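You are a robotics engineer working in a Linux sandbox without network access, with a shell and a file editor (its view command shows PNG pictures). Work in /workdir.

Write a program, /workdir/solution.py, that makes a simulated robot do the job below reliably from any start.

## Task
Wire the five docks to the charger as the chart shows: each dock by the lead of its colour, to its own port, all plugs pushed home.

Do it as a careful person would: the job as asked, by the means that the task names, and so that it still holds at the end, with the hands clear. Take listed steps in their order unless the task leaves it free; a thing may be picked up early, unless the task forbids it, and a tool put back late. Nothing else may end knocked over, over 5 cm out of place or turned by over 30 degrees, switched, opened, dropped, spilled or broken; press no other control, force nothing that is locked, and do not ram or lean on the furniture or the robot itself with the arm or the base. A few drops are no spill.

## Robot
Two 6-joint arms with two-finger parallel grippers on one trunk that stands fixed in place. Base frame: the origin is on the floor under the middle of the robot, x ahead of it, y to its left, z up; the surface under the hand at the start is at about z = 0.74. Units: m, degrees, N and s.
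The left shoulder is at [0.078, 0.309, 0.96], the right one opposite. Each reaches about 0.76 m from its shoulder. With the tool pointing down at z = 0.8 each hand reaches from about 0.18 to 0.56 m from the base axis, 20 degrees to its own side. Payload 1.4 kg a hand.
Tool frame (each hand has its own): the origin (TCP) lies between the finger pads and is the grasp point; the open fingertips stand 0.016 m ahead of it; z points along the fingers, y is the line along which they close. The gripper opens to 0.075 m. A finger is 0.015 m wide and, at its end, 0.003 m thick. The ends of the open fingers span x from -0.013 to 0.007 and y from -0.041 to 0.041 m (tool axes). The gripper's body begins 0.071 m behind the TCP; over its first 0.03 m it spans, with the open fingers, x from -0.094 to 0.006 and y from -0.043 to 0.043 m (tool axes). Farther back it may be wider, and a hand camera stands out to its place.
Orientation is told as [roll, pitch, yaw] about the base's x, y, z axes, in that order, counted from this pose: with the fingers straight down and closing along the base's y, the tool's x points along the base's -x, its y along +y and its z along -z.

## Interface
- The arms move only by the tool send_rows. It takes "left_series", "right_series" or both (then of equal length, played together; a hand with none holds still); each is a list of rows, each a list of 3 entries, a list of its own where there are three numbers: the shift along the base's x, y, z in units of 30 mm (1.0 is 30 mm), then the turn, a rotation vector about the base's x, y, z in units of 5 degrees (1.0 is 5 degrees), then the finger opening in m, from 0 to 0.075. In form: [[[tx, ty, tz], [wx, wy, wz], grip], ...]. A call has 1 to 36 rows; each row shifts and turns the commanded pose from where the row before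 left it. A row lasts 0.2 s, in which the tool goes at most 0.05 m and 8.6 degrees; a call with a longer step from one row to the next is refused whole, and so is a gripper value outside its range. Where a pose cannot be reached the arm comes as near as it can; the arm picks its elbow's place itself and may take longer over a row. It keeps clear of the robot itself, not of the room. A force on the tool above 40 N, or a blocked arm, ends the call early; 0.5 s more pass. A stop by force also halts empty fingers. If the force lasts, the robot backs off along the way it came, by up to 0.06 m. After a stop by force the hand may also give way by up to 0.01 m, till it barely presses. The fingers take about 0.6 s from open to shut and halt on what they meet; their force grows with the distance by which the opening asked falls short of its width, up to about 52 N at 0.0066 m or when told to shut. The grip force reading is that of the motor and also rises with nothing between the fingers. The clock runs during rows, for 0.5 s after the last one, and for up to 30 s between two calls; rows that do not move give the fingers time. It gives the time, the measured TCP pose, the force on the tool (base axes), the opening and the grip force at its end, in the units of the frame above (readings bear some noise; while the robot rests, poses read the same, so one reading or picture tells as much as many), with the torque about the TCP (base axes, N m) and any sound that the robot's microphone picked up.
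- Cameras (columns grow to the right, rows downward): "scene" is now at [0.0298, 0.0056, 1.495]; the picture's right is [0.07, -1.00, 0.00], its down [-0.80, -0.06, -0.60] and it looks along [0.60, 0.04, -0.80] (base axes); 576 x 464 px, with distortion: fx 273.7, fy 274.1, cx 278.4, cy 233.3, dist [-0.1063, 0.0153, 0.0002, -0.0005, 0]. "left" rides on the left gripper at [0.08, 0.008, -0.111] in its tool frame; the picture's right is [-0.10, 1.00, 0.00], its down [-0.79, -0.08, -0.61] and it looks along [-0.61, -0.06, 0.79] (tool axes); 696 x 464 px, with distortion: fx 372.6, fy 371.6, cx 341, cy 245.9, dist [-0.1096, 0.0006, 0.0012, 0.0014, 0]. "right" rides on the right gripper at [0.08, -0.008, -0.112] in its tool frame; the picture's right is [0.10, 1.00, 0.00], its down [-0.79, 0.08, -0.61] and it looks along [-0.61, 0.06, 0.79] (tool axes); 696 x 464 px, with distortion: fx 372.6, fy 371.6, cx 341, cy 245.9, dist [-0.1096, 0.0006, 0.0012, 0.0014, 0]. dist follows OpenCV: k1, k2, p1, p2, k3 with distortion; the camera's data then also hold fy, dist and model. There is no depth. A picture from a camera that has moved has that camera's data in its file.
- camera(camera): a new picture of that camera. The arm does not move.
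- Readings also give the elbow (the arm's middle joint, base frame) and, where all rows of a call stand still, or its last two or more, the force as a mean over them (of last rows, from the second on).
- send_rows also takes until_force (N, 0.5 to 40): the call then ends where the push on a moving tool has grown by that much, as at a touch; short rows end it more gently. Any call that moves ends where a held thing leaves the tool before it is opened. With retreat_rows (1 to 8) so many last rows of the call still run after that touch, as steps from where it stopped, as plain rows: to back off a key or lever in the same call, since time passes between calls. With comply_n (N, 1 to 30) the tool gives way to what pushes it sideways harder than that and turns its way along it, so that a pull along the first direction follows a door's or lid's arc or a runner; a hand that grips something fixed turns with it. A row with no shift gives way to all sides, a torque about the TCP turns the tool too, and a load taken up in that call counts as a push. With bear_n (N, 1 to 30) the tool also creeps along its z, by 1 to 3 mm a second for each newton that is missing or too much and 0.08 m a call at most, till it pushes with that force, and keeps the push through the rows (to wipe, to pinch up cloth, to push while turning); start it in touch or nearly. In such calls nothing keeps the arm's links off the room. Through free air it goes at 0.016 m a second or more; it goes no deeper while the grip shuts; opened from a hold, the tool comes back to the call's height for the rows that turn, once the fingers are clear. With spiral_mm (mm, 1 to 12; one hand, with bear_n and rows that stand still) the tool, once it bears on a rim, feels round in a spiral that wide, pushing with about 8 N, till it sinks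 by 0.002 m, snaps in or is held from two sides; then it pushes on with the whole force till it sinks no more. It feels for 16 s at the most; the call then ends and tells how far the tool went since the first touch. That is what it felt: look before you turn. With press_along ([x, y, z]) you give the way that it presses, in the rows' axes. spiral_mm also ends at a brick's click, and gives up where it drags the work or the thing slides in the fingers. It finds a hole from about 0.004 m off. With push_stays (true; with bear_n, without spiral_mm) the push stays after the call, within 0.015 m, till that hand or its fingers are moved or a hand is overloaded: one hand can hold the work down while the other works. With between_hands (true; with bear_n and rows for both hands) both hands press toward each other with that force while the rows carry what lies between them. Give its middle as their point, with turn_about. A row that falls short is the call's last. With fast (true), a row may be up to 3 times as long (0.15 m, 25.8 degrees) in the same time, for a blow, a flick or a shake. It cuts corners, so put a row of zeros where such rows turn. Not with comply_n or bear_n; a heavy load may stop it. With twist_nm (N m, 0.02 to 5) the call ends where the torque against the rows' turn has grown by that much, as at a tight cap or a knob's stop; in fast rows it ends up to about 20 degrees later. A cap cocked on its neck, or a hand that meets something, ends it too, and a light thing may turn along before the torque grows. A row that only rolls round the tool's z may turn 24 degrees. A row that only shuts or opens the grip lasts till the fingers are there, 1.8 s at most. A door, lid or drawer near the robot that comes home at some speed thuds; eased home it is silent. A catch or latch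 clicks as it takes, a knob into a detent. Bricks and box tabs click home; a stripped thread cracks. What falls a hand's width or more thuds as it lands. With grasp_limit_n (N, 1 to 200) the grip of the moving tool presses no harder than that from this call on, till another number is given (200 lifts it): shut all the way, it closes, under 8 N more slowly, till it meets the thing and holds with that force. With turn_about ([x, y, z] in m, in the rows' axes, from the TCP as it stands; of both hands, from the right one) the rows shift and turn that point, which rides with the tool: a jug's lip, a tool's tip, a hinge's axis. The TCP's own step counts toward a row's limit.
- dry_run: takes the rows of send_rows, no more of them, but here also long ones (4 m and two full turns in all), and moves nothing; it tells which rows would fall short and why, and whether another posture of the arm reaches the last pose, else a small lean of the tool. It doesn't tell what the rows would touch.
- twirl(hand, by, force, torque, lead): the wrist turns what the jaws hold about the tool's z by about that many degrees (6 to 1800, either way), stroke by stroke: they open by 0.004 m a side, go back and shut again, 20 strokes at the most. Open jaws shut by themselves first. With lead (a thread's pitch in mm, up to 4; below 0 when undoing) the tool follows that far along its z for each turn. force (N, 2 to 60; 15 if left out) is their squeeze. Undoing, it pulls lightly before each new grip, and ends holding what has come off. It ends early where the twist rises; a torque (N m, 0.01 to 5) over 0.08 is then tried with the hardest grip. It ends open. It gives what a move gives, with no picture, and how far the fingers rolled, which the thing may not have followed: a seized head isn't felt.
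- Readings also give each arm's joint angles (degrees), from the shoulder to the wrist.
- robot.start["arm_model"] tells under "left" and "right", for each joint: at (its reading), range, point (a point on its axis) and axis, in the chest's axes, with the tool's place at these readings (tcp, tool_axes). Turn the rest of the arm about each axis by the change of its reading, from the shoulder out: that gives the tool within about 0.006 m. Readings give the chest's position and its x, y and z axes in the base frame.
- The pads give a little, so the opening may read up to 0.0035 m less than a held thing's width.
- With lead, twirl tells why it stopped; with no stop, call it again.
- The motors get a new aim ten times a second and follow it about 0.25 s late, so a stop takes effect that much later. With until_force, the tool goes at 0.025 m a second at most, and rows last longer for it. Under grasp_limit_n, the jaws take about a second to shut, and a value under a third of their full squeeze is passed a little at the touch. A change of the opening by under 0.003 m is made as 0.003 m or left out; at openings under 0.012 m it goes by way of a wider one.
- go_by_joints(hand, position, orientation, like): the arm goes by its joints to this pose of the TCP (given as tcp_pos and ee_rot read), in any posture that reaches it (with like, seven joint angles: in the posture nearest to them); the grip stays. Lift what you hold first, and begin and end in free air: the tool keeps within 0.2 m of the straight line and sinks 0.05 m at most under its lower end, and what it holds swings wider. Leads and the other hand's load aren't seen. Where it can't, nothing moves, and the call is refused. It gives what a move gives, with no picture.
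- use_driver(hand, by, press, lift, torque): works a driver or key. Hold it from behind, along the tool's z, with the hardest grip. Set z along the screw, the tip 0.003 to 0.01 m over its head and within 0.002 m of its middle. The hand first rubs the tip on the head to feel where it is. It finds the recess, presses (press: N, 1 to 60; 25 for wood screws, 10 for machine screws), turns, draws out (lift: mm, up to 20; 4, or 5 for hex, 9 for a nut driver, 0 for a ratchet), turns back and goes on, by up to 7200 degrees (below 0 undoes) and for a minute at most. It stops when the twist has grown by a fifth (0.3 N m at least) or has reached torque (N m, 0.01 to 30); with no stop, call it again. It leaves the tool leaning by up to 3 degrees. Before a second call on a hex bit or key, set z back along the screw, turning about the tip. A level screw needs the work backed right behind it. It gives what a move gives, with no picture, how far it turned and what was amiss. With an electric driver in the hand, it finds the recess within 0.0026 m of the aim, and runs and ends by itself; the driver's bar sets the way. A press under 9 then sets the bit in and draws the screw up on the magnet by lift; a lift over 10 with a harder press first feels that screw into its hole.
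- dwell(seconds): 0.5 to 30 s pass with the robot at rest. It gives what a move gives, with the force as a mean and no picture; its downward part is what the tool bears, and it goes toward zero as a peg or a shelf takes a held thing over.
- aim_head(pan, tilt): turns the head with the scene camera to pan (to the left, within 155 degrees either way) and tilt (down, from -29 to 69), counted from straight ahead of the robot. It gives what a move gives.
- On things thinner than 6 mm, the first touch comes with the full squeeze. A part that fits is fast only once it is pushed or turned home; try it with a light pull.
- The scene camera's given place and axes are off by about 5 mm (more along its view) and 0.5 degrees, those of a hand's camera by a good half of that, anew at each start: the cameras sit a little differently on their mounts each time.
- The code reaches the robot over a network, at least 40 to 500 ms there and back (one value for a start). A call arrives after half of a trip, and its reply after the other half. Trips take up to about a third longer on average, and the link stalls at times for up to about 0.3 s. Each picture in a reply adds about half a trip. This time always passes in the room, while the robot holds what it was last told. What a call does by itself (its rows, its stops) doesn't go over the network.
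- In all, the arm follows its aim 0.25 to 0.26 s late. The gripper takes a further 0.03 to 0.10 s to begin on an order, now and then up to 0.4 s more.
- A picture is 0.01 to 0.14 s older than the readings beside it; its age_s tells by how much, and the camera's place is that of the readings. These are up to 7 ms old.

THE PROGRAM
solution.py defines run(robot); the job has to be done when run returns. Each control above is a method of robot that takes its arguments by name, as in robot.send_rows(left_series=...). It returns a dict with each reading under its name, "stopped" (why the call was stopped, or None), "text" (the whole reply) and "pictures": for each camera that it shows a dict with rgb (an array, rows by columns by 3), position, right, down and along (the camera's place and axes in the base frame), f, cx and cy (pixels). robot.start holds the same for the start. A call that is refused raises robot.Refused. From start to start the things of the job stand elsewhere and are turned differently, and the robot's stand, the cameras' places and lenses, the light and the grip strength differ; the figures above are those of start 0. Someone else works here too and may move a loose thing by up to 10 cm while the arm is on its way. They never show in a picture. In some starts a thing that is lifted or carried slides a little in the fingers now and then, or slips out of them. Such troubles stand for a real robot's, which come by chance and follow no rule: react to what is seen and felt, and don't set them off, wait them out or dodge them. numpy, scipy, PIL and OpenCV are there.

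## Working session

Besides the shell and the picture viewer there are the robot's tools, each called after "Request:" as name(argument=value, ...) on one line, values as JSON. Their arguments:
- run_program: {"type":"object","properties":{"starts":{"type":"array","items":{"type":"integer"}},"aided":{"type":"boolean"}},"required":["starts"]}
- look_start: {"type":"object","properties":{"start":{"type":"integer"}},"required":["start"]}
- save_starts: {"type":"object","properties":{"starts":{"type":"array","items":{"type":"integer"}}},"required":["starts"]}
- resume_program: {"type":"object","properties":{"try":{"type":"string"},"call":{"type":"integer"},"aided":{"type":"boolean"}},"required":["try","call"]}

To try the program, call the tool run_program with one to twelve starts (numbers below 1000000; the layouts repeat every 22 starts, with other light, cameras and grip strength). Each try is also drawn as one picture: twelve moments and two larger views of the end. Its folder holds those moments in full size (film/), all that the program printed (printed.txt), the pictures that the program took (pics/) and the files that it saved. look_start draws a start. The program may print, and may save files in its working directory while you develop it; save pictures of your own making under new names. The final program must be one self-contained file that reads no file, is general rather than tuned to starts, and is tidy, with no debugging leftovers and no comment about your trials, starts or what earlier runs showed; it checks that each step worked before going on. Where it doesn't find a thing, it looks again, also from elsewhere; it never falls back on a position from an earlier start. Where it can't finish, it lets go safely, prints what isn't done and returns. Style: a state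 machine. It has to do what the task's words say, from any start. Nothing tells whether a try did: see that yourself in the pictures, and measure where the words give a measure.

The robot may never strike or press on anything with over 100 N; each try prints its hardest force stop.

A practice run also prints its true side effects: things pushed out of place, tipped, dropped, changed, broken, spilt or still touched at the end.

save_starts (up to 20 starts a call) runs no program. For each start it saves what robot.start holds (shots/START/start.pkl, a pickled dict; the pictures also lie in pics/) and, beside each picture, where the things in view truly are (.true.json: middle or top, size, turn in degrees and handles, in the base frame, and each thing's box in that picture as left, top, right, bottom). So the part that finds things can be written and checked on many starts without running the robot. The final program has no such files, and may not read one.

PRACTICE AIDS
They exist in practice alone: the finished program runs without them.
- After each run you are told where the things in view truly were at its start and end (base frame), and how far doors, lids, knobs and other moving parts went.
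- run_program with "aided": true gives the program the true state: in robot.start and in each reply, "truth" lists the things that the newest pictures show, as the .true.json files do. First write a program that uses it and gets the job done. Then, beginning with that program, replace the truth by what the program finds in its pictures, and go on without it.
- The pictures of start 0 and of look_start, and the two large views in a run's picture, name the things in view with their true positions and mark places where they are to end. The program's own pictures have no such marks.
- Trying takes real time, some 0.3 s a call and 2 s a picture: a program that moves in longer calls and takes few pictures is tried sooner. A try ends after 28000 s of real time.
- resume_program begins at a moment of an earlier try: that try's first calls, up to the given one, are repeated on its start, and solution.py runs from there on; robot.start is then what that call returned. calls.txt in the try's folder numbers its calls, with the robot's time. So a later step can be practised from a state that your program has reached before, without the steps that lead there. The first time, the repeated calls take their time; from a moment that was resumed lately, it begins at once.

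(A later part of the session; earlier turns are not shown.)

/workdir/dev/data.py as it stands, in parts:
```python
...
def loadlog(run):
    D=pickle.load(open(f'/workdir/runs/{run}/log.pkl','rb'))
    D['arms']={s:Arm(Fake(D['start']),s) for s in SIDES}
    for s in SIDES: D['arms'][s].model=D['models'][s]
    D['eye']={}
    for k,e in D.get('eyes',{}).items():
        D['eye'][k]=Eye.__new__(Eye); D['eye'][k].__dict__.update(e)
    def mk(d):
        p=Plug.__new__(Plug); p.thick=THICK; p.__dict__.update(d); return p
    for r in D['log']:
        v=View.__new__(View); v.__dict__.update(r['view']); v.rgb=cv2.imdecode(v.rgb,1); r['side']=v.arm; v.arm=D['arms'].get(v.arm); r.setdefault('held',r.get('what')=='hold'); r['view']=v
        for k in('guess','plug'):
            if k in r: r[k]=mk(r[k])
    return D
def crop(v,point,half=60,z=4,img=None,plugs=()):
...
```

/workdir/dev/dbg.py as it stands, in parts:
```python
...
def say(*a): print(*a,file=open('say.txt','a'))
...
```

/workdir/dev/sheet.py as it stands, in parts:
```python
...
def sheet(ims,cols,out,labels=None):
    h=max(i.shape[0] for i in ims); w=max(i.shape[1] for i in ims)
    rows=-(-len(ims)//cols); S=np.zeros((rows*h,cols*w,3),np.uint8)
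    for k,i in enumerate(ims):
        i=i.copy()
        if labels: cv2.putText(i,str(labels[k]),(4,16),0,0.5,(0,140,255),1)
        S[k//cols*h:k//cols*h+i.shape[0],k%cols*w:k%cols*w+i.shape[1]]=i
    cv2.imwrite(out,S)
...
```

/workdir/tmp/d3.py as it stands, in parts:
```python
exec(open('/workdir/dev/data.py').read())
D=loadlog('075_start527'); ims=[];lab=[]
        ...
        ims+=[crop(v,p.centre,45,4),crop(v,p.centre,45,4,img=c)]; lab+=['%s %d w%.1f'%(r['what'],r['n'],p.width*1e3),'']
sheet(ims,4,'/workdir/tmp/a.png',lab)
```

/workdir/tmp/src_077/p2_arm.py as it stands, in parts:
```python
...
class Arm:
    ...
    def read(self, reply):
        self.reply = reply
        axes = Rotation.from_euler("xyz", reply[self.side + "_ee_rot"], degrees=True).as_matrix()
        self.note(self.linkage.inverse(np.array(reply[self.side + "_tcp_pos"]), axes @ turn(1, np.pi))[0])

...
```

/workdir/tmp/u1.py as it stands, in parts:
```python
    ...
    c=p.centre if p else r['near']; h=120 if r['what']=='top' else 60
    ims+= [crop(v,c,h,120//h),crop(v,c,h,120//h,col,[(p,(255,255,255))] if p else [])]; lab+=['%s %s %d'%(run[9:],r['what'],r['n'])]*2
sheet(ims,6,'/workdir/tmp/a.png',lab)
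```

Request:
run_program(starts=[575,578,580,581,582,584,585,586,589,590,592,593], aided=true)

```text
start 575: the program ran to its end; ended at 950 s after 428 calls; force stops 2, the hardest at 40 N; side effects: none; picture: runs/077_start575/film.png
truly, at the start (base frame, m): blue lead middle [0.387, 0.136, 0.742]; blue flat plug middle [0.378, 0.382, 0.745], turned 2.0 degrees; blue small plug middle [0.394, -0.11, 0.745], turned -178.0 degrees; green lead middle [0.294, -0.012, 0.742]; green flat plug middle [0.288, 0.234, 0.745], turned 2.0 degrees; green small plug middle [0.301, -0.256, 0.745], turned -178.0 degrees; pink lead middle [0.442, 0.018, 0.742]; pink flat plug middle [0.457, 0.264, 0.745], turned -3.0 degrees; pink small plug middle [0.427, -0.227, 0.745], turned 177.0 degrees; yellow lead middle [0.363, 0.132, 0.745]; yellow flat plug middle [0.33, 0.368, 0.745], turned 6.0 degrees; yellow small plug middle [0.336, -0.096, 0.746], turned 162.0 degrees; red lead middle [0.361, -0.041, 0.742]; red flat plug middle [0.361, 0.197, 0.745], turned -3.0 degrees; red small plug middle [0.375, -0.28, 0.745], turned -178.0 degrees; cordless foot file middle [0.483, -0.29, 0.86], turned -90.0 degrees
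truly, at the end (base frame, m): blue lead middle [0.374, 0.294, 0.758]; blue flat plug middle [0.501, 0.131, 0.774], turned -90.0 degrees; blue small plug middle [0.421, 0.48, 0.774], turned -90.0 degrees; green lead middle [0.355, 0.299, 0.758]; green flat plug middle [0.501, 0.167, 0.774], turned -91.0 degrees; green small plug middle [0.42, 0.39, 0.773], turned -90.0 degrees; pink lead middle [0.379, -0.037, 0.754]; pink flat plug middle [0.501, 0.059, 0.774], turned -90.0 degrees; pink small plug middle [0.5, -0.15, 0.774], turned -90.0 degrees; yellow lead middle [0.389, -0.091, 0.756]; yellow flat plug middle [0.501, 0.095, 0.774], turned -89.0 degrees; yellow small plug middle [0.421, -0.289, 0.773], turned -92.0 degrees; red lead middle [0.4, -0.174, 0.767]; red flat plug middle [0.501, 0.023, 0.774], turned -90.0 degrees; red small plug middle [0.42, -0.38, 0.774], turned -91.0 degrees; cordless toothbrush middle [0.483, 0.48, 0.883], turned -90.0 degrees
chart: the blue lead joins dock 1 and port 2, from the left
chart: the green lead joins dock 2 and port 1, from the left
chart: the pink lead joins dock 3 and port 4, from the left
chart: the red lead joins dock 5 and port 5, from the left
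chart: the yellow lead joins dock 4 and port 3, from the left
the red lead's dock plug is home
the pink lead's dock plug is home
the yellow lead's dock plug is home
the yellow lead's charger plug is home
the red lead's charger plug is home
the pink lead's charger plug is home
the blue lead's dock plug is home
the green lead's charger plug is home
the blue lead's charger plug is home
the green lead's dock plug is home
all five docks are wired

start 578: the program ran to its end; ended at 883 s after 388 calls; force stops 0; side effects: none; picture: runs/077_start578/film.png
truly, at the start (base frame, m): blue lead middle [0.431, -0.095, 0.742]; blue flat plug middle [0.485, 0.142, 0.745], turned -10.0 degrees; blue small plug middle [0.38, -0.334, 0.745], turned 168.0 degrees; green lead middle [0.273, 0.021, 0.742]; green flat plug middle [0.276, 0.267, 0.745], turned -1.0 degrees; green small plug middle [0.27, -0.224, 0.745], turned 179.0 degrees; pink lead middle [0.503, 0.057, 0.742]; pink flat plug middle [0.559, 0.295, 0.745], turned -15.0 degrees; pink small plug middle [0.472, -0.186, 0.745], turned 176.0 degrees; yellow lead middle [0.317, 0.089, 0.742]; yellow flat plug middle [0.294, 0.334, 0.745], turned 5.0 degrees; yellow small plug middle [0.339, -0.157, 0.745], turned -175.0 degrees; red lead middle [0.433, -0.002, 0.744]; red flat plug middle [0.474, 0.234, 0.745], turned -11.0 degrees; red small plug middle [0.415, -0.243, 0.747], turned 173.0 degrees; cordless face brush middle [0.563, -0.2, 0.865], turned -90.0 degrees
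truly, at the end (base frame, m): blue lead middle [0.379, 0.241, 0.754]; blue flat plug middle [0.501, 0.081, 0.774], turned -90.0 degrees; blue small plug middle [0.421, 0.43, 0.774], turned -89.0 degrees; green lead middle [0.346, 0.205, 0.76]; green flat plug middle [0.501, 0.117, 0.774], turned -90.0 degrees; green small plug middle [0.419, 0.34, 0.774], turned -89.0 degrees; pink lead middle [0.38, -0.082, 0.753]; pink flat plug middle [0.501, 0.009, 0.774], turned -90.0 degrees; pink small plug middle [0.501, -0.2, 0.774], turned -90.0 degrees; yellow lead middle [0.39, -0.141, 0.757]; yellow flat plug middle [0.501, 0.045, 0.774], turned -89.0 degrees; yellow small plug middle [0.421, -0.34, 0.774], turned -91.0 degrees; red lead middle [0.402, -0.224, 0.761]; red flat plug middle [0.501, -0.027, 0.774], turned -90.0 degrees; red small plug middle [0.42, -0.429, 0.774], turned -91.0 degrees; cordless nail buffer middle [0.483, -0.43, 0.861], turned -90.0 degrees
chart: the blue lead joins dock 1 and port 2, from the left
chart: the green lead joins dock 2 and port 1, from the left
chart: the pink lead joins dock 3 and port 4, from the left
chart: the red lead joins dock 5 and port 5, from the left
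chart: the yellow lead joins dock 4 and port 3, from the left
the red lead's dock plug is home
the pink lead's dock plug is home
the red lead's charger plug is home
the yellow lead's dock plug is home
the yellow lead's charger plug is home
the pink lead's charger plug is home
the blue lead's dock plug is home
the blue lead's charger plug is home
the green lead's dock plug is home
the green lead's charger plug is home
all five docks are wired

start 580: the program ran to its end; ended at 903 s after 395 calls; force stops 0; side effects: none; picture: runs/077_start580/film.png
truly, at the start (base frame, m): blue lead middle [0.406, 0.111, 0.742]; blue flat plug middle [0.403, 0.357, 0.745], turned 1.0 degrees; blue small plug middle [0.409, -0.135, 0.745], turned -179.0 degrees; green lead middle [0.32, 0.006, 0.742]; green flat plug middle [0.265, 0.243, 0.745], turned 23.0 degrees; green small plug middle [0.35, -0.236, 0.745], turned -172.0 degrees; pink lead middle [0.462, 0.104, 0.742]; pink flat plug middle [0.465, 0.35, 0.745], turned -1.0 degrees; pink small plug middle [0.459, -0.142, 0.745], turned 179.0 degrees; yellow lead middle [0.319, 0.126, 0.743]; yellow flat plug middle [0.301, 0.368, 0.745], turned 11.0 degrees; yellow small plug middle [0.324, -0.118, 0.745], turned -180.0 degrees; red lead middle [0.362, 0.105, 0.742]; red flat plug middle [0.364, 0.351, 0.745], turned 0.0 degrees; red small plug middle [0.361, -0.14, 0.745], turned 180.0 degrees; cordless nail buffer middle [0.483, -0.33, 0.861], turned -90.0 degrees
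truly, at the end (base frame, m): blue lead middle [0.374, 0.345, 0.753]; blue flat plug middle [0.501, 0.181, 0.774], turned -91.0 degrees; blue small plug middle [0.421, 0.53, 0.774], turned -90.0 degrees; green lead middle [0.346, 0.308, 0.758]; green flat plug middle [0.501, 0.217, 0.774], turned -90.0 degrees; green small plug middle [0.42, 0.44, 0.774], turned -90.0 degrees; pink lead middle [0.38, 0.016, 0.753]; pink flat plug middle [0.501, 0.109, 0.774], turned -90.0 degrees; pink small plug middle [0.501, -0.1, 0.774], turned -91.0 degrees; yellow lead middle [0.39, -0.041, 0.757]; yellow flat plug middle [0.501, 0.145, 0.774], turned -90.0 degrees; yellow small plug middle [0.421, -0.24, 0.774], turned -91.0 degrees; red lead middle [0.402, -0.124, 0.761]; red flat plug middle [0.501, 0.073, 0.774], turned -89.0 degrees; red small plug middle [0.42, -0.33, 0.774], turned -91.0 degrees; cordless toothbrush middle [0.483, 0.53, 0.883], turned -90.0 degrees
chart: the blue lead joins dock 1 and port 2, from the left
chart: the green lead joins dock 2 and port 1, from the left
chart: the pink lead joins dock 3 and port 4, from the left
chart: the red lead joins dock 5 and port 5, from the left
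chart: the yellow lead joins dock 4 and port 3, from the left
the red lead's dock plug is home
the pink lead's dock plug is home
the red lead's charger plug is home
the yellow lead's dock plug is home
the yellow lead's charger plug is home
the pink lead's charger plug is home
the blue lead's dock plug is home
the blue lead's charger plug is home
the green lead's dock plug is home
the green lead's charger plug is home
all five docks are wired

start 581: the program ran to its end; ended at 871 s after 404 calls; force stops 0; side effects: none; picture: runs/077_start581/film.png
truly, at the start (base frame, m): blue lead middle [0.33, 0.121, 0.742]; blue flat plug middle [0.291, 0.364, 0.745], turned 8.0 degrees; blue small plug middle [0.369, -0.121, 0.745], turned -171.0 degrees; green lead middle [0.251, 0.069, 0.743]; green flat plug middle [0.246, 0.314, 0.745], turned -1.0 degrees; green small plug middle [0.218, -0.166, 0.745], turned 157.0 degrees; pink lead middle [0.383, -0.025, 0.742]; pink flat plug middle [0.379, 0.221, 0.745], turned 1.0 degrees; pink small plug middle [0.386, -0.271, 0.745], turned -179.0 degrees; yellow lead middle [0.243, -0.028, 0.742]; yellow flat plug middle [0.222, 0.215, 0.745], turned 4.0 degrees; yellow small plug middle [0.261, -0.272, 0.745], turned -180.0 degrees; red lead middle [0.319, -0.027, 0.743]; red flat plug middle [0.329, 0.219, 0.746], turned -4.0 degrees; red small plug middle [0.319, -0.272, 0.745], turned -179.0 degrees; cordless face brush middle [0.513, -0.2, 0.865], turned -90.0 degrees
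truly, at the end (base frame, m): blue lead middle [0.323, 0.244, 0.756]; blue flat plug middle [0.451, 0.081, 0.774], turned -90.0 degrees; blue small plug middle [0.371, 0.43, 0.774], turned -89.0 degrees; green lead middle [0.296, 0.205, 0.76]; green flat plug middle [0.451, 0.117, 0.773], turned -90.0 degrees; green small plug middle [0.37, 0.34, 0.774], turned -90.0 degrees; pink lead middle [0.33, -0.086, 0.754]; pink flat plug middle [0.451, 0.009, 0.774], turned -90.0 degrees; pink small plug middle [0.451, -0.2, 0.774], turned -90.0 degrees; yellow lead middle [0.34, -0.141, 0.757]; yellow flat plug middle [0.451, 0.045, 0.774], turned -90.0 degrees; yellow small plug middle [0.371, -0.34, 0.774], turned -91.0 degrees; red lead middle [0.351, -0.224, 0.761]; red flat plug middle [0.451, -0.027, 0.774], turned -89.0 degrees; red small plug middle [0.37, -0.429, 0.774], turned -91.0 degrees; cordless toothbrush middle [0.433, 0.43, 0.883], turned -90.0 degrees
chart: the blue lead joins dock 1 and port 2, from the left
chart: the green lead joins dock 2 and port 1, from the left
chart: the pink lead joins dock 3 and port 4, from the left
chart: the red lead joins dock 5 and port 5, from the left
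chart: the yellow lead joins dock 4 and port 3, from the left
the red lead's dock plug is home
the yellow lead's dock plug is home
the pink lead's dock plug is home
the red lead's charger plug is home
the yellow lead's charger plug is home
the pink lead's charger plug is home
the blue lead's dock plug is home
the blue lead's charger plug is home
the green lead's dock plug is home
the green lead's charger plug is home
all five docks are wired

start 582: the program ran to its end; ended at 891 s after 398 calls; force stops 0; side effects: none; picture: runs/077_start582/film.png
truly, at the start (base frame, m): blue lead middle [0.436, 0.018, 0.742]; blue flat plug middle [0.421, 0.263, 0.745], turned 4.0 degrees; blue small plug middle [0.451, -0.228, 0.745], turned -176.0 degrees; green lead middle [0.328, -0.167, 0.742]; green flat plug middle [0.322, 0.079, 0.745], turned 1.0 degrees; green small plug middle [0.335, -0.411, 0.745], turned -179.0 degrees; pink lead middle [0.529, -0.111, 0.742]; pink flat plug middle [0.574, 0.131, 0.745], turned -11.0 degrees; pink small plug middle [0.484, -0.353, 0.745], turned 169.0 degrees; yellow lead middle [0.389, -0.047, 0.743]; yellow flat plug middle [0.389, 0.198, 0.745], turned -2.0 degrees; yellow small plug middle [0.383, -0.291, 0.745], turned -179.0 degrees; red lead middle [0.399, -0.219, 0.743]; red flat plug middle [0.409, 0.016, 0.745], turned -5.0 degrees; red small plug middle [0.43, -0.457, 0.745], turned -176.0 degrees; cordless foot file middle [0.533, -0.44, 0.86], turned -90.0 degrees
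truly, at the end (base frame, m): blue lead middle [0.463, 0.168, 0.751]; blue flat plug middle [0.551, -0.019, 0.773], turned 90.0 degrees; blue small plug middle [0.471, 0.33, 0.773], turned -90.0 degrees; green lead middle [0.395, 0.113, 0.755]; green flat plug middle [0.551, 0.017, 0.774], turned -90.0 degrees; green small plug middle [0.47, 0.24, 0.773], turned -90.0 degrees; pink lead middle [0.43, -0.186, 0.753]; pink flat plug middle [0.551, -0.091, 0.774], turned -90.0 degrees; pink small plug middle [0.551, -0.3, 0.774], turned -90.0 degrees; yellow lead middle [0.44, -0.24, 0.756]; yellow flat plug middle [0.551, -0.055, 0.774], turned -90.0 degrees; yellow small plug middle [0.471, -0.44, 0.774], turned -91.0 degrees; red lead middle [0.449, -0.323, 0.766]; red flat plug middle [0.551, -0.127, 0.774], turned -90.0 degrees; red small plug middle [0.469, -0.529, 0.774], turned -92.0 degrees; cordless foot file middle [0.533, -0.44, 0.86], turned -90.0 degrees
chart: the blue lead joins dock 1 and port 2, from the left
chart: the green lead joins dock 2 and port 1, from the left
chart: the pink lead joins dock 3 and port 4, from the left
chart: the red lead joins dock 5 and port 5, from the left
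chart: the yellow lead joins dock 4 and port 3, from the left
the red lead's dock plug is home
the yellow lead's dock plug is home
the pink lead's dock plug is home
the red lead's charger plug is home
the yellow lead's charger plug is home
grasp: the left arm stopped: stopped in row 6 (left hand): the held thing left the tool; the commanded pose is now the measured one
tug: the fingers closed to 0.0 m on the cord of the pink lead's charger plug
the pink lead's charger plug is home
the blue lead's dock plug is home
the blue lead's charger plug is home
the green lead's dock plug is home
the green lead's charger plug is home
all five docks are wired

start 584: the program ran to its end; ended at 1099 s after 462 calls; force stops 0; side effects: none; picture: runs/077_start584/film.png
truly, at the start (base frame, m): blue lead middle [0.388, 0.178, 0.742]; blue flat plug middle [0.376, 0.424, 0.745], turned 3.0 degrees; blue small plug middle [0.4, -0.068, 0.745], turned -177.0 degrees; green lead middle [0.29, 0.14, 0.742]; green flat plug middle [0.281, 0.386, 0.745], turned 2.0 degrees; green small plug middle [0.298, -0.105, 0.745], turned -178.0 degrees; pink lead middle [0.45, 0.103, 0.742]; pink flat plug middle [0.445, 0.349, 0.745], turned 1.0 degrees; pink small plug middle [0.454, -0.143, 0.745], turned -179.0 degrees; yellow lead middle [0.333, 0.181, 0.742]; yellow flat plug middle [0.33, 0.427, 0.745], turned 1.0 degrees; yellow small plug middle [0.338, -0.066, 0.745], turned -179.0 degrees; red lead middle [0.371, 0.011, 0.742]; red flat plug middle [0.358, 0.257, 0.745], turned 3.0 degrees; red small plug middle [0.382, -0.234, 0.745], turned -177.0 degrees; cordless flosser middle [0.483, 0.44, 0.881], turned -90.0 degrees
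truly, at the end (base frame, m): blue lead middle [0.38, 0.34, 0.756]; blue flat plug middle [0.501, 0.181, 0.774], turned -90.0 degrees; blue small plug middle [0.421, 0.53, 0.774], turned -89.0 degrees; green lead middle [0.345, 0.308, 0.758]; green flat plug middle [0.501, 0.217, 0.774], turned -90.0 degrees; green small plug middle [0.419, 0.44, 0.774], turned -90.0 degrees; pink lead middle [0.38, 0.015, 0.753]; pink flat plug middle [0.501, 0.109, 0.774], turned -89.0 degrees; pink small plug middle [0.501, -0.1, 0.774], turned -90.0 degrees; yellow lead middle [0.39, -0.041, 0.756]; yellow flat plug middle [0.501, 0.145, 0.774], turned -89.0 degrees; yellow small plug middle [0.421, -0.239, 0.773], turned -91.0 degrees; red lead middle [0.402, -0.124, 0.761]; red flat plug middle [0.501, 0.073, 0.774], turned -89.0 degrees; red small plug middle [0.42, -0.329, 0.774], turned -92.0 degrees; cordless toothbrush middle [0.483, 0.53, 0.883], turned -90.0 degrees
chart: the blue lead joins dock 1 and port 2, from the left
chart: the green lead joins dock 2 and port 1, from the left
chart: the pink lead joins dock 3 and port 4, from the left
chart: the red lead joins dock 5 and port 5, from the left
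chart: the yellow lead joins dock 4 and port 3, from the left
the red lead's dock plug is home
the pink lead's dock plug is home
the red lead's charger plug is home
the yellow lead's dock plug is home
the yellow lead's charger plug is home
the pink lead's charger plug is home
the blue lead's dock plug is home
the blue lead's charger plug is home
the green lead's dock plug is home
the green lead's charger plug is home
all five docks are wired

start 585: the program ran to its end; ended at 1083 s after 427 calls; force stops 0; side effects: none; picture: runs/077_start585/film.png
truly, at the start (base frame, m): blue lead middle [0.357, 0.034, 0.742]; blue flat plug middle [0.377, 0.277, 0.745], turned -4.0 degrees; blue small plug middle [0.349, -0.212, 0.745], turned 177.0 degrees; green lead middle [0.289, -0.055, 0.742]; green flat plug middle [0.28, 0.19, 0.745], turned 2.0 degrees; green small plug middle [0.298, -0.3, 0.745], turned -178.0 degrees; pink lead middle [0.485, -0.056, 0.742]; pink flat plug middle [0.482, 0.19, 0.745], turned 1.0 degrees; pink small plug middle [0.488, -0.302, 0.745], turned -179.0 degrees; yellow lead middle [0.331, -0.075, 0.743]; yellow flat plug middle [0.332, 0.17, 0.745], turned 0.0 degrees; yellow small plug middle [0.344, -0.319, 0.745], turned -172.0 degrees; red lead middle [0.334, -0.119, 0.744]; red flat plug middle [0.368, 0.123, 0.745], turned -4.0 degrees; red small plug middle [0.306, -0.361, 0.745], turned 176.0 degrees; cordless face brush middle [0.563, -0.25, 0.865], turned -90.0 degrees
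truly, at the end (base frame, m): blue lead middle [0.376, 0.2, 0.759]; blue flat plug middle [0.501, 0.031, 0.774], turned 90.0 degrees; blue small plug middle [0.421, 0.38, 0.774], turned -89.0 degrees; green lead middle [0.346, 0.155, 0.759]; green flat plug middle [0.501, 0.067, 0.773], turned -90.0 degrees; green small plug middle [0.419, 0.29, 0.773], turned -89.0 degrees; pink lead middle [0.382, -0.129, 0.752]; pink flat plug middle [0.501, -0.041, 0.774], turned -90.0 degrees; pink small plug middle [0.501, -0.25, 0.774], turned -90.0 degrees; yellow lead middle [0.4, -0.196, 0.757]; yellow flat plug middle [0.501, -0.005, 0.774], turned -90.0 degrees; yellow small plug middle [0.421, -0.39, 0.774], turned -90.0 degrees; red lead middle [0.399, -0.272, 0.759]; red flat plug middle [0.501, -0.077, 0.774], turned -89.0 degrees; red small plug middle [0.42, -0.479, 0.774], turned -92.0 degrees; cordless nail buffer middle [0.483, -0.48, 0.861], turned -90.0 degrees
chart: the blue lead joins dock 1 and port 2, from the left
chart: the green lead joins dock 2 and port 1, from the left
chart: the pink lead joins dock 3 and port 4, from the left
chart: the red lead joins dock 5 and port 5, from the left
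chart: the yellow lead joins dock 4 and port 3, from the left
the red lead's dock plug is home
the yellow lead's dock plug is home
the pink lead's dock plug is home
the red lead's charger plug is home
grasp: something is in the fingers' way at the yellow lead's charger plug
the yellow lead's charger plug is home
the pink lead's charger plug is home
the blue lead's dock plug is home
the blue lead's charger plug is home
the green lead's dock plug is home
the green lead's charger plug is home
all five docks are wired

start 586: the program ran to its end; ended at 1208 s after 541 calls; force stops 0; side effects: none; picture: runs/077_start586/film.png
truly, at the start (base frame, m): blue lead middle [0.442, -0.039, 0.743]; blue flat plug middle [0.439, 0.2, 0.745], turned 1.0 degrees; blue small plug middle [0.374, -0.25, 0.75], turned 132.0 degrees; green lead middle [0.337, -0.176, 0.742]; green flat plug middle [0.345, 0.069, 0.745], turned -2.0 degrees; green small plug middle [0.329, -0.421, 0.745], turned 178.0 degrees; pink lead middle [0.5, -0.11, 0.742]; pink flat plug middle [0.492, 0.136, 0.745], turned 2.0 degrees; pink small plug middle [0.508, -0.356, 0.745], turned -178.0 degrees; yellow lead middle [0.367, -0.05, 0.742]; yellow flat plug middle [0.369, 0.196, 0.745], turned 0.0 degrees; yellow small plug middle [0.364, -0.297, 0.745], turned 179.0 degrees; red lead middle [0.426, -0.163, 0.742]; red flat plug middle [0.403, 0.077, 0.745], turned 2.0 degrees; red small plug middle [0.441, -0.403, 0.745], turned 179.0 degrees; cordless foot file middle [0.533, -0.44, 0.86], turned -90.0 degrees
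truly, at the end (base frame, m): blue lead middle [0.424, 0.144, 0.756]; blue flat plug middle [0.551, -0.019, 0.774], turned -91.0 degrees; blue small plug middle [0.471, 0.33, 0.774], turned -89.0 degrees; green lead middle [0.397, 0.104, 0.76]; green flat plug middle [0.551, 0.017, 0.773], turned -90.0 degrees; green small plug middle [0.47, 0.24, 0.774], turned -90.0 degrees; pink lead middle [0.429, -0.189, 0.753]; pink flat plug middle [0.551, -0.091, 0.774], turned -90.0 degrees; pink small plug middle [0.55, -0.3, 0.774], turned -89.0 degrees; yellow lead middle [0.451, -0.242, 0.757]; yellow flat plug middle [0.551, -0.055, 0.774], turned -89.0 degrees; yellow small plug middle [0.471, -0.44, 0.774], turned -91.0 degrees; red lead middle [0.451, -0.323, 0.758]; red flat plug middle [0.551, -0.127, 0.774], turned -90.0 degrees; red small plug middle [0.47, -0.53, 0.774], turned -91.0 degrees; cordless foot file middle [0.533, -0.44, 0.86], turned -90.0 degrees
chart: the blue lead joins dock 1 and port 2, from the left
chart: the green lead joins dock 2 and port 1, from the left
chart: the pink lead joins dock 3 and port 4, from the left
chart: the red lead joins dock 5 and port 5, from the left
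chart: the yellow lead joins dock 4 and port 3, from the left
the red lead's dock plug is home
the pink lead's dock plug is home
the yellow lead's dock plug is home
the yellow lead's charger plug is home
the pink lead's charger plug is home
the red lead's charger plug is home
grasp: something is in the fingers' way at the blue lead's dock plug
tug: something is in the fingers' way at the blue lead's dock plug
grasp: something is in the fingers' way at the blue lead's dock plug
tug: something is in the fingers' way at the blue lead's dock plug
grasp: something is in the fingers' way at the blue lead's dock plug
tug: something is in the fingers' way at the blue lead's dock plug
grasp: something is in the fingers' way at the blue lead's dock plug
grasp: something is in the fingers' way at the blue lead's dock plug
the blue lead's dock plug is home
the blue lead's charger plug is home
the green lead's dock plug is home
the green lead's charger plug is home
all five docks are wired

start 589: the program ran to its end; ended at 934 s after 419 calls; force stops 0; side effects: none; picture: runs/077_start589/film.png
truly, at the start (base frame, m): blue lead middle [0.39, -0.038, 0.745]; blue flat plug middle [0.496, 0.161, 0.745], turned -39.0 degrees; blue small plug middle [0.395, -0.272, 0.745], turned -170.0 degrees; green lead middle [0.298, -0.006, 0.742]; green flat plug middle [0.293, 0.24, 0.745], turned 1.0 degrees; green small plug middle [0.303, -0.25, 0.745], turned -179.0 degrees; pink lead middle [0.429, 0.06, 0.742]; pink flat plug middle [0.422, 0.305, 0.745], turned 2.0 degrees; pink small plug middle [0.44, -0.186, 0.745], turned -178.0 degrees; yellow lead middle [0.33, 0.118, 0.742]; yellow flat plug middle [0.327, 0.364, 0.745], turned 1.0 degrees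; yellow small plug middle [0.333, -0.128, 0.745], turned -179.0 degrees; red lead middle [0.365, 0.089, 0.742]; red flat plug middle [0.362, 0.335, 0.745], turned 1.0 degrees; red small plug middle [0.368, -0.156, 0.745], turned -179.0 degrees; cordless flosser middle [0.483, 0.39, 0.881], turned -90.0 degrees
truly, at the end (base frame, m): blue lead middle [0.375, 0.293, 0.754]; blue flat plug middle [0.501, 0.131, 0.774], turned -91.0 degrees; blue small plug middle [0.421, 0.48, 0.773], turned -89.0 degrees; green lead middle [0.346, 0.256, 0.759]; green flat plug middle [0.501, 0.167, 0.774], turned -90.0 degrees; green small plug middle [0.42, 0.39, 0.774], turned -90.0 degrees; pink lead middle [0.38, -0.035, 0.754]; pink flat plug middle [0.501, 0.059, 0.774], turned -91.0 degrees; pink small plug middle [0.501, -0.15, 0.774], turned -90.0 degrees; yellow lead middle [0.391, -0.092, 0.757]; yellow flat plug middle [0.501, 0.095, 0.774], turned -90.0 degrees; yellow small plug middle [0.421, -0.29, 0.774], turned -90.0 degrees; red lead middle [0.399, -0.174, 0.766]; red flat plug middle [0.501, 0.023, 0.774], turned -89.0 degrees; red small plug middle [0.42, -0.379, 0.774], turned -92.0 degrees; cordless toothbrush middle [0.483, 0.48, 0.883], turned -90.0 degrees
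chart: the blue lead joins dock 1 and port 2, from the left
chart: the green lead joins dock 2 and port 1, from the left
chart: the pink lead joins dock 3 and port 4, from the left
chart: the red lead joins dock 5 and port 5, from the left
chart: the yellow lead joins dock 4 and port 3, from the left
the yellow lead's dock plug is home
the red lead's dock plug is home
the pink lead's dock plug is home
the red lead's charger plug is home
the yellow lead's charger plug is home
the pink lead's charger plug is home
the blue lead's dock plug is home
the blue lead's charger plug is home
the green lead's dock plug is home
the green lead's charger plug is home
all five docks are wired

start 590: the program ran to its end; ended at 2156 s after 1023 calls; force stops 0; side effects: none; picture: runs/077_start590/film.png
truly, at the start (base frame, m): blue lead middle [0.429, 0.108, 0.742]; blue flat plug middle [0.426, 0.354, 0.745], turned 1.0 degrees; blue small plug middle [0.431, -0.138, 0.745], turned -179.0 degrees; green lead middle [0.395, -0.075, 0.746]; green flat plug middle [0.333, 0.157, 0.745], turned 12.0 degrees; green small plug middle [0.433, -0.307, 0.745], turned 176.0 degrees; pink lead middle [0.523, 0.039, 0.742]; pink flat plug middle [0.506, 0.285, 0.745], turned 4.0 degrees; pink small plug middle [0.54, -0.206, 0.745], turned -171.0 degrees; yellow lead middle [0.374, 0.125, 0.744]; yellow flat plug middle [0.368, 0.371, 0.745], turned -1.0 degrees; yellow small plug middle [0.375, -0.121, 0.75], turned -180.0 degrees; red lead middle [0.379, 0.021, 0.743]; red flat plug middle [0.413, 0.257, 0.745], turned -16.0 degrees; red small plug middle [0.362, -0.218, 0.745], turned 173.0 degrees; cordless nail buffer middle [0.533, -0.38, 0.861],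 turned -90.0 degrees
truly, at the end (base frame, m): blue lead middle [0.44, 0.297, 0.768]; blue flat plug middle [0.551, 0.131, 0.774], turned 90.0 degrees; blue small plug middle [0.471, 0.479, 0.774], turned -88.0 degrees; green lead middle [0.405, 0.291, 0.763]; green flat plug middle [0.551, 0.167, 0.774], turned -90.0 degrees; green small plug middle [0.469, 0.392, 0.773], turned -95.0 degrees; pink lead middle [0.43, -0.036, 0.753]; pink flat plug middle [0.551, 0.059, 0.774], turned -90.0 degrees; pink small plug middle [0.551, -0.15, 0.773], turned -90.0 degrees; yellow lead middle [0.439, -0.09, 0.756]; yellow flat plug middle [0.551, 0.095, 0.774], turned -89.0 degrees; yellow small plug middle [0.471, -0.29, 0.774], turned -91.0 degrees; red lead middle [0.449, -0.174, 0.766]; red flat plug middle [0.551, 0.023, 0.773], turned -89.0 degrees; red small plug middle [0.47, -0.379, 0.774], turned -92.0 degrees; cordless toothbrush middle [0.533, 0.48, 0.883], turned -90.0 degrees
chart: the blue lead joins dock 1 and port 2, from the left
chart: the green lead joins dock 2 and port 1, from the left
chart: the pink lead joins dock 3 and port 4, from the left
chart: the red lead joins dock 5 and port 5, from the left
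chart: the yellow lead joins dock 4 and port 3, from the left
the red lead's dock plug is home
the yellow lead's dock plug is home
the pink lead's dock plug is home
the red lead's charger plug is home
the yellow lead's charger plug is home
the pink lead's charger plug is home
grasp: something is in the fingers' way at the blue lead's dock plug
the blue lead's dock plug is home
tug: the fingers closed to 0.0 m on the cord of the blue lead's charger plug
tug: something is in the fingers' way at the blue lead's charger plug
tug: the fingers closed to 0.0 m on the cord of the blue lead's charger plug
tug: something is in the fingers' way at the blue lead's charger plug
the green lead's dock plug is home
the green lead's charger plug is home
tug: the fingers closed to 0.0 m on the cord of the blue lead's charger plug
tug: the fingers closed to 0.0 m on the cord of the blue lead's charger plug
tug: the fingers closed to 0.0 m on the cord of the blue lead's charger plug
tug: the fingers closed to 0.0 m on the cord of the blue lead's charger plug
tug: the fingers closed to 0.0 m on the cord of the blue lead's charger plug
tug: the fingers closed to 0.0 m on the cord of the blue lead's charger plug
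tug: the fingers closed to 0.0 m on the cord of the blue lead's charger plug
tug: the fingers closed to 0.0 m on the cord of the blue lead's charger plug
the blue lead's charger plug is home
all five docks are wired

start 592: the program ran to its end; ended at 1013 s after 470 calls; force stops 0; side effects: none; picture: runs/077_start592/film.png
truly, at the start (base frame, m): blue lead middle [0.433, 0.131, 0.742]; blue flat plug middle [0.426, 0.377, 0.745], turned 2.0 degrees; blue small plug middle [0.44, -0.115, 0.745], turned -178.0 degrees; green lead middle [0.336, 0.055, 0.743]; green flat plug middle [0.328, 0.301, 0.746], turned 2.0 degrees; green small plug middle [0.336, -0.19, 0.745], turned 178.0 degrees; pink lead middle [0.516, 0.023, 0.742]; pink flat plug middle [0.57, 0.263, 0.745], turned -13.0 degrees; pink small plug middle [0.462, -0.217, 0.745], turned 167.0 degrees; yellow lead middle [0.373, 0.047, 0.742]; yellow flat plug middle [0.383, 0.29, 0.745], turned 5.0 degrees; yellow small plug middle [0.369, -0.198, 0.745], turned 178.0 degrees; red lead middle [0.359, 0.143, 0.743]; red flat plug middle [0.328, 0.385, 0.745], turned 8.0 degrees; red small plug middle [0.4, -0.097, 0.745], turned -168.0 degrees; cordless nail buffer middle [0.533, -0.38, 0.861], turned -90.0 degrees
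truly, at the end (base frame, m): blue lead middle [0.425, 0.293, 0.755]; blue flat plug middle [0.551, 0.131, 0.774], turned -90.0 degrees; blue small plug middle [0.471, 0.48, 0.774], turned -89.0 degrees; green lead middle [0.396, 0.255, 0.759]; green flat plug middle [0.551, 0.167, 0.774], turned -90.0 degrees; green small plug middle [0.469, 0.39, 0.774], turned -90.0 degrees; pink lead middle [0.43, -0.036, 0.753]; pink flat plug middle [0.551, 0.059, 0.774], turned -90.0 degrees; pink small plug middle [0.551, -0.15, 0.774], turned -90.0 degrees; yellow lead middle [0.441, -0.091, 0.756]; yellow flat plug middle [0.551, 0.095, 0.774], turned -90.0 degrees; yellow small plug middle [0.471, -0.29, 0.774], turned -90.0 degrees; red lead middle [0.45, -0.174, 0.766]; red flat plug middle [0.551, 0.023, 0.774], turned -89.0 degrees; red small plug middle [0.47, -0.379, 0.774], turned -91.0 degrees; cordless toothbrush middle [0.533, 0.48, 0.883], turned -90.0 degrees
chart: the blue lead joins dock 1 and port 2, from the left
chart: the green lead joins dock 2 and port 1, from the left
chart: the pink lead joins dock 3 and port 4, from the left
chart: the red lead joins dock 5 and port 5, from the left
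chart: the yellow lead joins dock 4 and port 3, from the left
the red lead's dock plug is home
the yellow lead's dock plug is home
the pink lead's dock plug is home
the red lead's charger plug is home
grasp: something is in the fingers' way at the yellow lead's charger plug
the yellow lead's charger plug is home
the pink lead's charger plug is home
the blue lead's dock plug is home
the blue lead's charger plug is home
the green lead's dock plug is home
the green lead's charger plug is home
all five docks are wired

start 593: the program ran to its end; ended at 960 s after 426 calls; force stops 1, the hardest at 40 N; side effects: none; picture: runs/077_start593/film.png
truly, at the start (base frame, m): blue lead middle [0.322, 0.057, 0.742]; blue flat plug middle [0.285, 0.299, 0.745], turned 7.0 degrees; blue small plug middle [0.353, -0.186, 0.745], turned -176.0 degrees; green lead middle [0.229, -0.109, 0.742]; green flat plug middle [0.224, 0.137, 0.745], turned 1.0 degrees; green small plug middle [0.234, -0.353, 0.745], turned -179.0 degrees; pink lead middle [0.367, -0.062, 0.742]; pink flat plug middle [0.381, 0.184, 0.745], turned -3.0 degrees; pink small plug middle [0.355, -0.308, 0.745], turned 176.0 degrees; yellow lead middle [0.307, 0.013, 0.743]; yellow flat plug middle [0.333, 0.255, 0.745], turned -5.0 degrees; yellow small plug middle [0.279, -0.229, 0.745], turned 174.0 degrees; red lead middle [0.3, -0.09, 0.744]; red flat plug middle [0.302, 0.15, 0.748], turned -6.0 degrees; red small plug middle [0.293, -0.329, 0.745], turned 174.0 degrees; cordless face brush middle [0.513, -0.25, 0.865], turned -90.0 degrees
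truly, at the end (base frame, m): blue lead middle [0.359, 0.211, 0.752]; blue flat plug middle [0.451, 0.031, 0.774], turned 90.0 degrees; blue small plug middle [0.371, 0.38, 0.774], turned -90.0 degrees; green lead middle [0.295, 0.161, 0.756]; green flat plug middle [0.451, 0.067, 0.773], turned -90.0 degrees; green small plug middle [0.37, 0.29, 0.774], turned -90.0 degrees; pink lead middle [0.33, -0.136, 0.754]; pink flat plug middle [0.451, -0.041, 0.774], turned -90.0 degrees; pink small plug middle [0.451, -0.25, 0.774], turned -90.0 degrees; yellow lead middle [0.339, -0.189, 0.756]; yellow flat plug middle [0.451, -0.005, 0.774], turned -90.0 degrees; yellow small plug middle [0.371, -0.389, 0.773], turned -92.0 degrees; red lead middle [0.349, -0.274, 0.766]; red flat plug middle [0.451, -0.077, 0.774], turned -89.0 degrees; red small plug middle [0.37, -0.479, 0.774], turned -91.0 degrees; cordless nail buffer middle [0.433, -0.48, 0.861], turned -90.0 degrees
chart: the blue lead joins dock 1 and port 2, from the left
chart: the green lead joins dock 2 and port 1, from the left
chart: the pink lead joins dock 3 and port 4, from the left
chart: the red lead joins dock 5 and port 5, from the left
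chart: the yellow lead joins dock 4 and port 3, from the left
the red lead's dock plug is home
the yellow lead's dock plug is home
the pink lead's dock plug is home
the red lead's charger plug is home
the yellow lead's charger plug is home
the pink lead's charger plug is home
the blue lead's dock plug is home
the blue lead's charger plug is home
the green lead's dock plug is home
the green lead's charger plug is home
all five docks are wired
```

```bash
cd /workdir; for r in 590 586 575; do echo == $r; python3 dev/brief.py 077_start$r | cut -c1-210 | awk '/^(B|G)/' | head -44; done; tail -32 runs/077_start590/say.txt | cut -c1-120 | grep -A22 -m1 inspect
```

```text
== 590
Gf #162 at [0.333 0.155] yaw 103 w 16.0 grip left -12 flip stage [0.36 0.63] 105 tow low 0.01 0.016
Bf #176 at [0.428 0.367] yaw 105 w 15.5 grip left -12 flip stage [0.39 0.66] 105 tow low 0.01 0.016
Bs #274 at [0.405 0.176] yaw -92 w 12.3 FLANKED grip left 0 stage [0.375 0.18] -75 !! SETBACK something is in the fingers' way at Bs low 0.01 0.025 recover#281
Bs #284 at [0.405 0.177] yaw -92 w 12.3 FLANKED tug#286 piece [0.406 0.242] left 0 to [0.375 0.33]
Bs #298 at [0.369 0.263] yaw -95 w 12.2 grip left 43 low 0.03 0.0121 align#308 [0.3 -0.1] [0.2 0.3] push *snap
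Bf #321 notseen x2 true [0.406, 0.804, 0.607] search#325 notseen x6 true [0.406, 0.804, 0.607] tug#339 piece [0.397 0.729] left 28 to [0.525 0.63] land [0.3 1.9 4.3] fixed !! SETBACK the fingers closed to 0.0 m
Bf #349 notseen x2 true [0.406, 0.804, 0.607] search#353 tug#353 piece [0.396 0.706] left 28 to [0.51 0.63]
Bf #365 notseen x1 true [0.472, 0.797, 0.602] search#367 notseen x6 true [0.472, 0.797, 0.602] tug#381 piece [0.449 0.669] left 15 to [0.435 0.6] land [-1.9 1.9 2.3] fixed
Bf #394 notseen x1 true [0.438, 0.797, 0.603] search#396 notseen x6 true [0.438, 0.797, 0.603] tug#410 piece [0.443 0.689] left 15 to [0.435 0.6] !! SETBACK something is in the fingers' way at Bf recover#415
Bf #418 notseen x1 true [0.438, 0.799, 0.601] search#420 tug#420 piece [0.427 0.652] left 15 to [0.375 0.57]
Bf #432 notseen x2 true [0.438, 0.799, 0.601] search#436 notseen x6 true [0.438, 0.799, 0.601] tug#450 piece [0.402 0.639] left 0 to [0.36 0.57] land [0.2 0.2 0.9] fixed
Bf #463 notseen x2 true [0.375, 0.797, 0.612] search#467 notseen x6 true [0.375, 0.797, 0.612] tug#481 piece [0.393 0.621] left 0 to [0.36 0.54] land [-0.6 -0.4 1.7] fixed
Bf #494 notseen x2 true [0.366, 0.797, 0.62] search#498 notseen x6 true [0.366, 0.797, 0.62] tug#512 piece [0.388 0.66] left 0 to [0.42 0.57] land [-0.5 -0.9 1.1] fixed
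Bf #525 notseen x2 true [0.366, 0.797, 0.62] search#529 notseen x6 true [0.366, 0.797, 0.62] tug#543 piece [0.407 0.678] left 15 to [0.435 0.6] land [1.6 3.4 4.2] fixed !! SETBACK the fingers closed to 0.0 m on
Bf #553 notseen x2 true [0.388, 0.801, 0.607] search#557 tug#557 piece [0.401 0.64] left 0 to [0.36 0.57]
Bf #569 notseen x2 true [0.376, 0.798, 0.626] search#573 notseen x6 true [0.376, 0.798, 0.626] tug#587 piece [0.389 0.601] left 0 to [0.36 0.51]
Bf #599 notseen x2 true [0.365, 0.797, 0.636] search#603 notseen x6 true [0.365, 0.797, 0.636] tug#617 piece [0.386 0.626] left 0 to [0.405 0.54]
Bf #629 notseen x2 true [0.383, 0.8, 0.634] search#633 notseen x6 true [0.383, 0.8, 0.634] tug#647 piece [0.389 0.575] left 0 to [0.36 0.51] land [-1.9 -0.2 3.8] fixed
Bf #660 notseen x2 true [0.378, 0.801, 0.659] search#664 notseen x6 true [0.378, 0.801, 0.659] tug#678 piece [0.373 0.563] left 0 to [0.345 0.48] land [-1.3 -0.6 3.9] fixed
Bf #691 notseen x2 true [0.362, 0.801, 0.652] search#695 notseen x6 true [0.362, 0.801, 0.652] tug#709 piece [0.371 0.727] left 15 to [0.405 0.57] !! SETBACK something is in the fingers' way at Bf recover#714
Gs #717 at [0.422 0.177] yaw -90 w 12.1 grip left 43 low 0.03 0.0121 align#727 [-0.9 3.6] [1 -0.1] push *snap
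Gf #740 notseen x2 true [0.268, 0.606, 0.549] search#744 tug#744 piece [0.301 0.584] left 0 to [0.42 0.27]
Gf #757 at [0.512 0.124] yaw -23 w 15.8 grip left 43 low 0.01 0.016 align#768 [0.2 0.1] [3.2 0.9] [-0.5 1.2] [0.5 0.5] push *snap
Bf #787 notseen x2 true [0.364, 0.791, 0.727] search#791 tug#791 piece [0.421 0.626] left 0 to [0.375 0.54] land [-2.7 -1.6 4] fixed !! SETBACK the fingers closed to 0.0 m on the cord of Bf recover#797
Bf #801 notseen x2 true [0.364, 0.791, 0.726] search#805 notseen x6 true [0.364, 0.791, 0.726] tug#819 piece [0.431 0.606] left 0 to [0.375 0.54] !! SETBACK the fingers closed to 0.0 m on the cord of Bf recover
Bf #828 notseen x2 true [0.365, 0.791, 0.726] search#832 tug#832 piece [0.428 0.583] left 0 to [0.375 0.51] land [3.6 1.6 1.2] fixed !! SETBACK the fingers closed to 0.0 m on the cord of Bf recover#838
Bf #842 notseen x2 true [0.365, 0.791, 0.726] search#846 notseen x6 true [0.365, 0.791, 0.726] tug#860 piece [0.42 0.625] left 0 to [0.375 0.54] !! SETBACK the fingers closed to 0.0 m on the cord of Bf recover#
Bf #869 notseen x2 true [0.365, 0.791, 0.726] search#873 tug#873 piece [0.41 0.663] left 15 to [0.39 0.57] land [-2.9 0.6 1.1] fixed !! SETBACK the fingers closed to 0.0 m on the cord of Bf recover#879
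Bf #883 notseen x2 true [0.364, 0.792, 0.726] search#887 notseen x6 true [0.364, 0.792, 0.726] tug#901 piece [0.407 0.685] left 15 to [0.435 0.6] land [-0.8 -1.6 0.6] fixed !! SETBACK the fingers closed to 0.0 
Bf #911 notseen x2 true [0.364, 0.792, 0.725] search#915 tug#915 piece [0.424 0.603] left 0 to [0.375 0.54] !! SETBACK the fingers closed to 0.0 m on the cord of Bf recover#920
Bf #924 notseen x2 true [0.365, 0.792, 0.725] search#928 notseen x6 true [0.365, 0.792, 0.725] tug#942 piece [0.418 0.565] left 0 to [0.375 0.48] !! SETBACK the fingers closed to 0.0 m on the cord of Bf recover
Bf #951 notseen x2 true [0.365, 0.793, 0.725] search#955 tug#955 piece [0.391 0.733] left -12 to [0.375 0.6] land [1.4 2.3 3.8] fixed
Bf #968 at [0.32 0.558] yaw -135 w 12.6 ttilt -3 h20 grip left 0 flip stage [0.465 0.09] -90 tip1 ROLL on its side 90 low 0.02 0.0101
Bf #980 at [0.455 0.094] yaw -67 w 16.0 ttilt -1 grip left 43 low 0.03 0.016 align#991 [1 -0.1] [0.8 0.4] push *snap inspect#1004 Rs 0.02 0.7 Ys 0.02 0.9 Ps 0.02 1.0 Rf 0.01 -0.0 Pf 0.02 -0.8 Yf 0.01 -0.3 Bf 0.
== 586
Gf #126 at [0.343 0.068] yaw 88 w 16.3 FLANKED grip left -12 flip stage [0.36 0.48] 90 tow land [0 0.6 2.5] fixed low 0.01 0.0161
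Bf #144 at [0.437 0.199] yaw 91 w 15.6 grip left 28 stage [0.42 0.45] 30 tow low 0.03 0.0156
Bs #301 at [0.338 0.001] yaw -91 w 12.4 FLANKED grip left 0 stage [0.375 0] -75 !! SETBACK something is in the fingers' way at Bs low 0.01 0.0248 recover#308
Bs #311 at [0.339 0.001] yaw -91 w 12.4 FLANKED tug#313 piece [0.34 0.055] left 0 to [0.345 0.15] !! SETBACK something is in the fingers' way at Bs recover#318
Bs #321 at [0.339 0.001] yaw -91 w 12.4 FLANKED grip left 0 stage [0.375 0] -75 !! SETBACK something is in the fingers' way at Bs low 0.01 0.0248 recover#328
Bs #331 at [0.339 0.002] yaw -90 w 12.4 FLANKED tug#333 piece [0.341 0.033] left 0 to [0.345 0.12] !! SETBACK something is in the fingers' way at Bs recover#338
Bs #341 at [0.339 0.002] yaw -91 w 12.5 FLANKED grip left 0 stage [0.375 0] -75 !! SETBACK something is in the fingers' way at Bs low 0.01 0.0248 recover#348
Bs #351 at [0.339 0.002] yaw -90 w 12.3 FLANKED tug#353 piece [0.338 0.078] left 0 to [0.39 0.15] !! SETBACK something is in the fingers' way at Bs recover#358
Bs #361 at [0.339 0.001] yaw -90 w 12.3 FLANKED grip left 0 stage [0.375 0] -75 !! SETBACK something is in the fingers' way at Bs low 0.02 0.0248 recover#368
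Bs #371 at [0.339 0.001] yaw -91 w 12.4 FLANKED tug#373 piece [0.35 0.143] left 0 to [0.345 0.24]
Bs #385 at [0.347 0.095] yaw -89 w 12.5 FLANKED grip left 0 stage [0.375 0.09] -60 !! SETBACK something is in the fingers' way at Bs low 0.01 0.0251 recover#392
Bs #395 at [0.347 0.096] yaw -89 w 12.6 FLANKED tug#397 piece [0.341 0.215] left 0 to [0.345 0.3]
Bs #409 at [0.369 0.182] yaw -74 w 12.1 grip left 43 low 0.02 0.012 align#419 [0.2 -0.3] push *snap
Bf #429 at [0.405 0.493] yaw -11 w 16.9 ttilt -3 h13 grip left 43 low 0.08 0.0161 align#440 [4.4 2.1] [-0.3 1.1] [-0.7 0.4] push *snap
Gs #456 at [0.402 0.151] yaw -48 w 12.2 COVERED FLANKED PINNED tug#458 piece [0.356 0.2] left 0 to [0.345 0.3]
Gs #470 at [0.365 0.231] yaw -59 w 12.1 grip left 43 low 0.02 0.012 align#480 [0.2 2.3] [1.2 0.6] [-0 0.3] push *snap STOP r13 l the arm was blocked
Gf #497 at [0.397 0.547] yaw 26 w 16.5 grip left 43 land [2.8 2.4 0.2] fixed low 0.03 0.0161 align#509 [-1.1 2.5] [-0.3 -0] push *snap inspect#522 Rs 0.02 0.7 Ys 0.02 0.7 Ps 0.02 1.6 Ps 0.04 1.2 Rf 0.01 0.1 Pf 
== 575
Gf #121 at [0.29 0.233] yaw 91 w 16.1 grip left 0 stage [0.315 0.69] 75 tow low 0.01 0.016
Gs #168 tell_apart#170
Bf #174 at [0.379 0.382] yaw 91 w 15.6 grip left -12 flip stage [0.375 0.33] 60 tow low 0.01 0.016
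Bf #188 at [0.374 0.338] yaw 56 w 15.8 ttilt -1 grip left 28 stage [0.36 0.6] 45 tow low 0.02 0.0158
Bs #297 at [0.369 0.125] yaw -80 w 12.2 grip left 43 low 0.04 0.012 align#307 [0.3 -0.1] push *snap
Gf #317 at [0.315 0.688] yaw 59 w 16.2 PINNED
Gf #319 at [0.312 0.685] yaw 59 w 16.4 PINNED grip left 43 low 0.05 0.016 align#329 [-3 1.9] [-0.3 0.1] push *snap
Bf #342 at [0.356 0.621] yaw 18 w 16.3 grip left 43 low 0.05 0.016 align#353 [-2.2 1.8] [0.6 0.4] push STOP r12 l the arm was blocked STOP r11 l the arm was blocked *snap
Gs #371 at [0.283 0.193] yaw -38 w 11.7 grip left 0 stage [0.315 0.15] -75 low 0.01 0.012
Gs #383 at [0.312 0.153] yaw -60 w 11.9 grip left 43 low 0.05 0.012 align#394 [1.7 4.4] [-0.1 -0.2] push *snap inspect#407 Rs 0.02 0.7 Ys 0.02 1.6 Ys 0.02 1.4 Ys 0.02 1.1 Ps 0.02 1.8 Ps 0.04 1.4 Rf 0.01 -0.1 Pf
-- inspect #1004 t=2118 Bf
    Rs 0.02 0.7 
    Ys 0.02 0.9 
    Ps 0.02 1.0 
    Rf 0.01 -0.0 
    Pf 0.02 -0.8 
    Yf 0.01 -0.3 
    Bf 0.01 -0.1 
    Gf 0.01 -0.2 
    Gs 0.03 2.3 OUT
    Bs 0.08 1.3 
    Gs 0.04 1.6 
    Bs 0.05 1.2 
    Bs 0.03 1.8 
    Bs 0.04 1.0 
-- choose #1021 t=2153 Bf
-- finish #1023 t=2156 Bf
END calls 1023 sim 2156 real 2690 cpu 145 setbacks 13 seated 10
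```

```bash
cd /workdir && cat > tmp/d4.py <<'E'
exec(open('/workdir/dev/data.py').read())
import re
ims=[];lab=[]
for d in sorted(glob.glob('runs/07[257]_*')+glob.glob('runs/06[07]_*')):
    if not os.path.exists(d+'/say.txt') or not os.path.exists(d+'/log.pkl'): continue
    txt=open(d+'/say.txt').read(); hits=[(int(m[1]),m[2]) for m in re.finditer(r"-- grasp #(\d+) t=\d+ (\w\w)\n(?:    .*\n)*!! SETBACK something is in",txt)]
    if not hits: continue
    D=loadlog(d[5:]); seen=set()
    for n,nm in hits:
        if nm in seen: continue
        seen.add(nm)
        r=[r for r in D['log'] if r['what']=='top' and r['n']<=n and 'plug' in r][-1]
        ims.append(crop(r['view'],r['plug'].centre,60,2)); lab.append('%s %s %d'%(d[5:].replace('_start',':'),nm,n))
print(len(ims)); sheet(ims,7,'/workdir/tmp/a.png',lab)
E
python3 tmp/d4.py; sed -n '/^class Surroundings/,/^def /p' src/p5_plug.py
```

```text
28
class Surroundings:
    """How other leads lie round a plug, as a hand sees it from above."""

    def __init__(self, view, masks, lead, plug):
        grid = table_grid(plug.centre, 0.11)
        own = view.sample(masks[..., lead].copy(), grid)
        others = view.sample(np.delete(masks, lead, -1).max(-1), grid)
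        x, y, _ = np.moveaxis((grid - plug.centre) @ plug.axes, -1, 0)
        beside = abs(y) - plug.width / 2
        self.covered = others[(beside < -0.002) & (x > -0.02) & (x < BODY / 2)].sum() > 12
        self.flanked = others[(beside < 0.011) & (x > -0.013) & (x < 0.009)].sum() > 12
        labels = cv2.connectedComponents(own)[1]
        joined = np.isin(labels, labels[(beside < 0) & (abs(x) < BODY / 2) & (own > 0)])
        near, beyond = (cv2.dilate(part.astype(np.uint8), disc(10)) for part in (joined, own & ~joined))
        self.pinned = (near & beyond & others)[np.hypot(x, y) < 0.1].sum() > 12


def cord_pieces(view, masks, lead, near):
```

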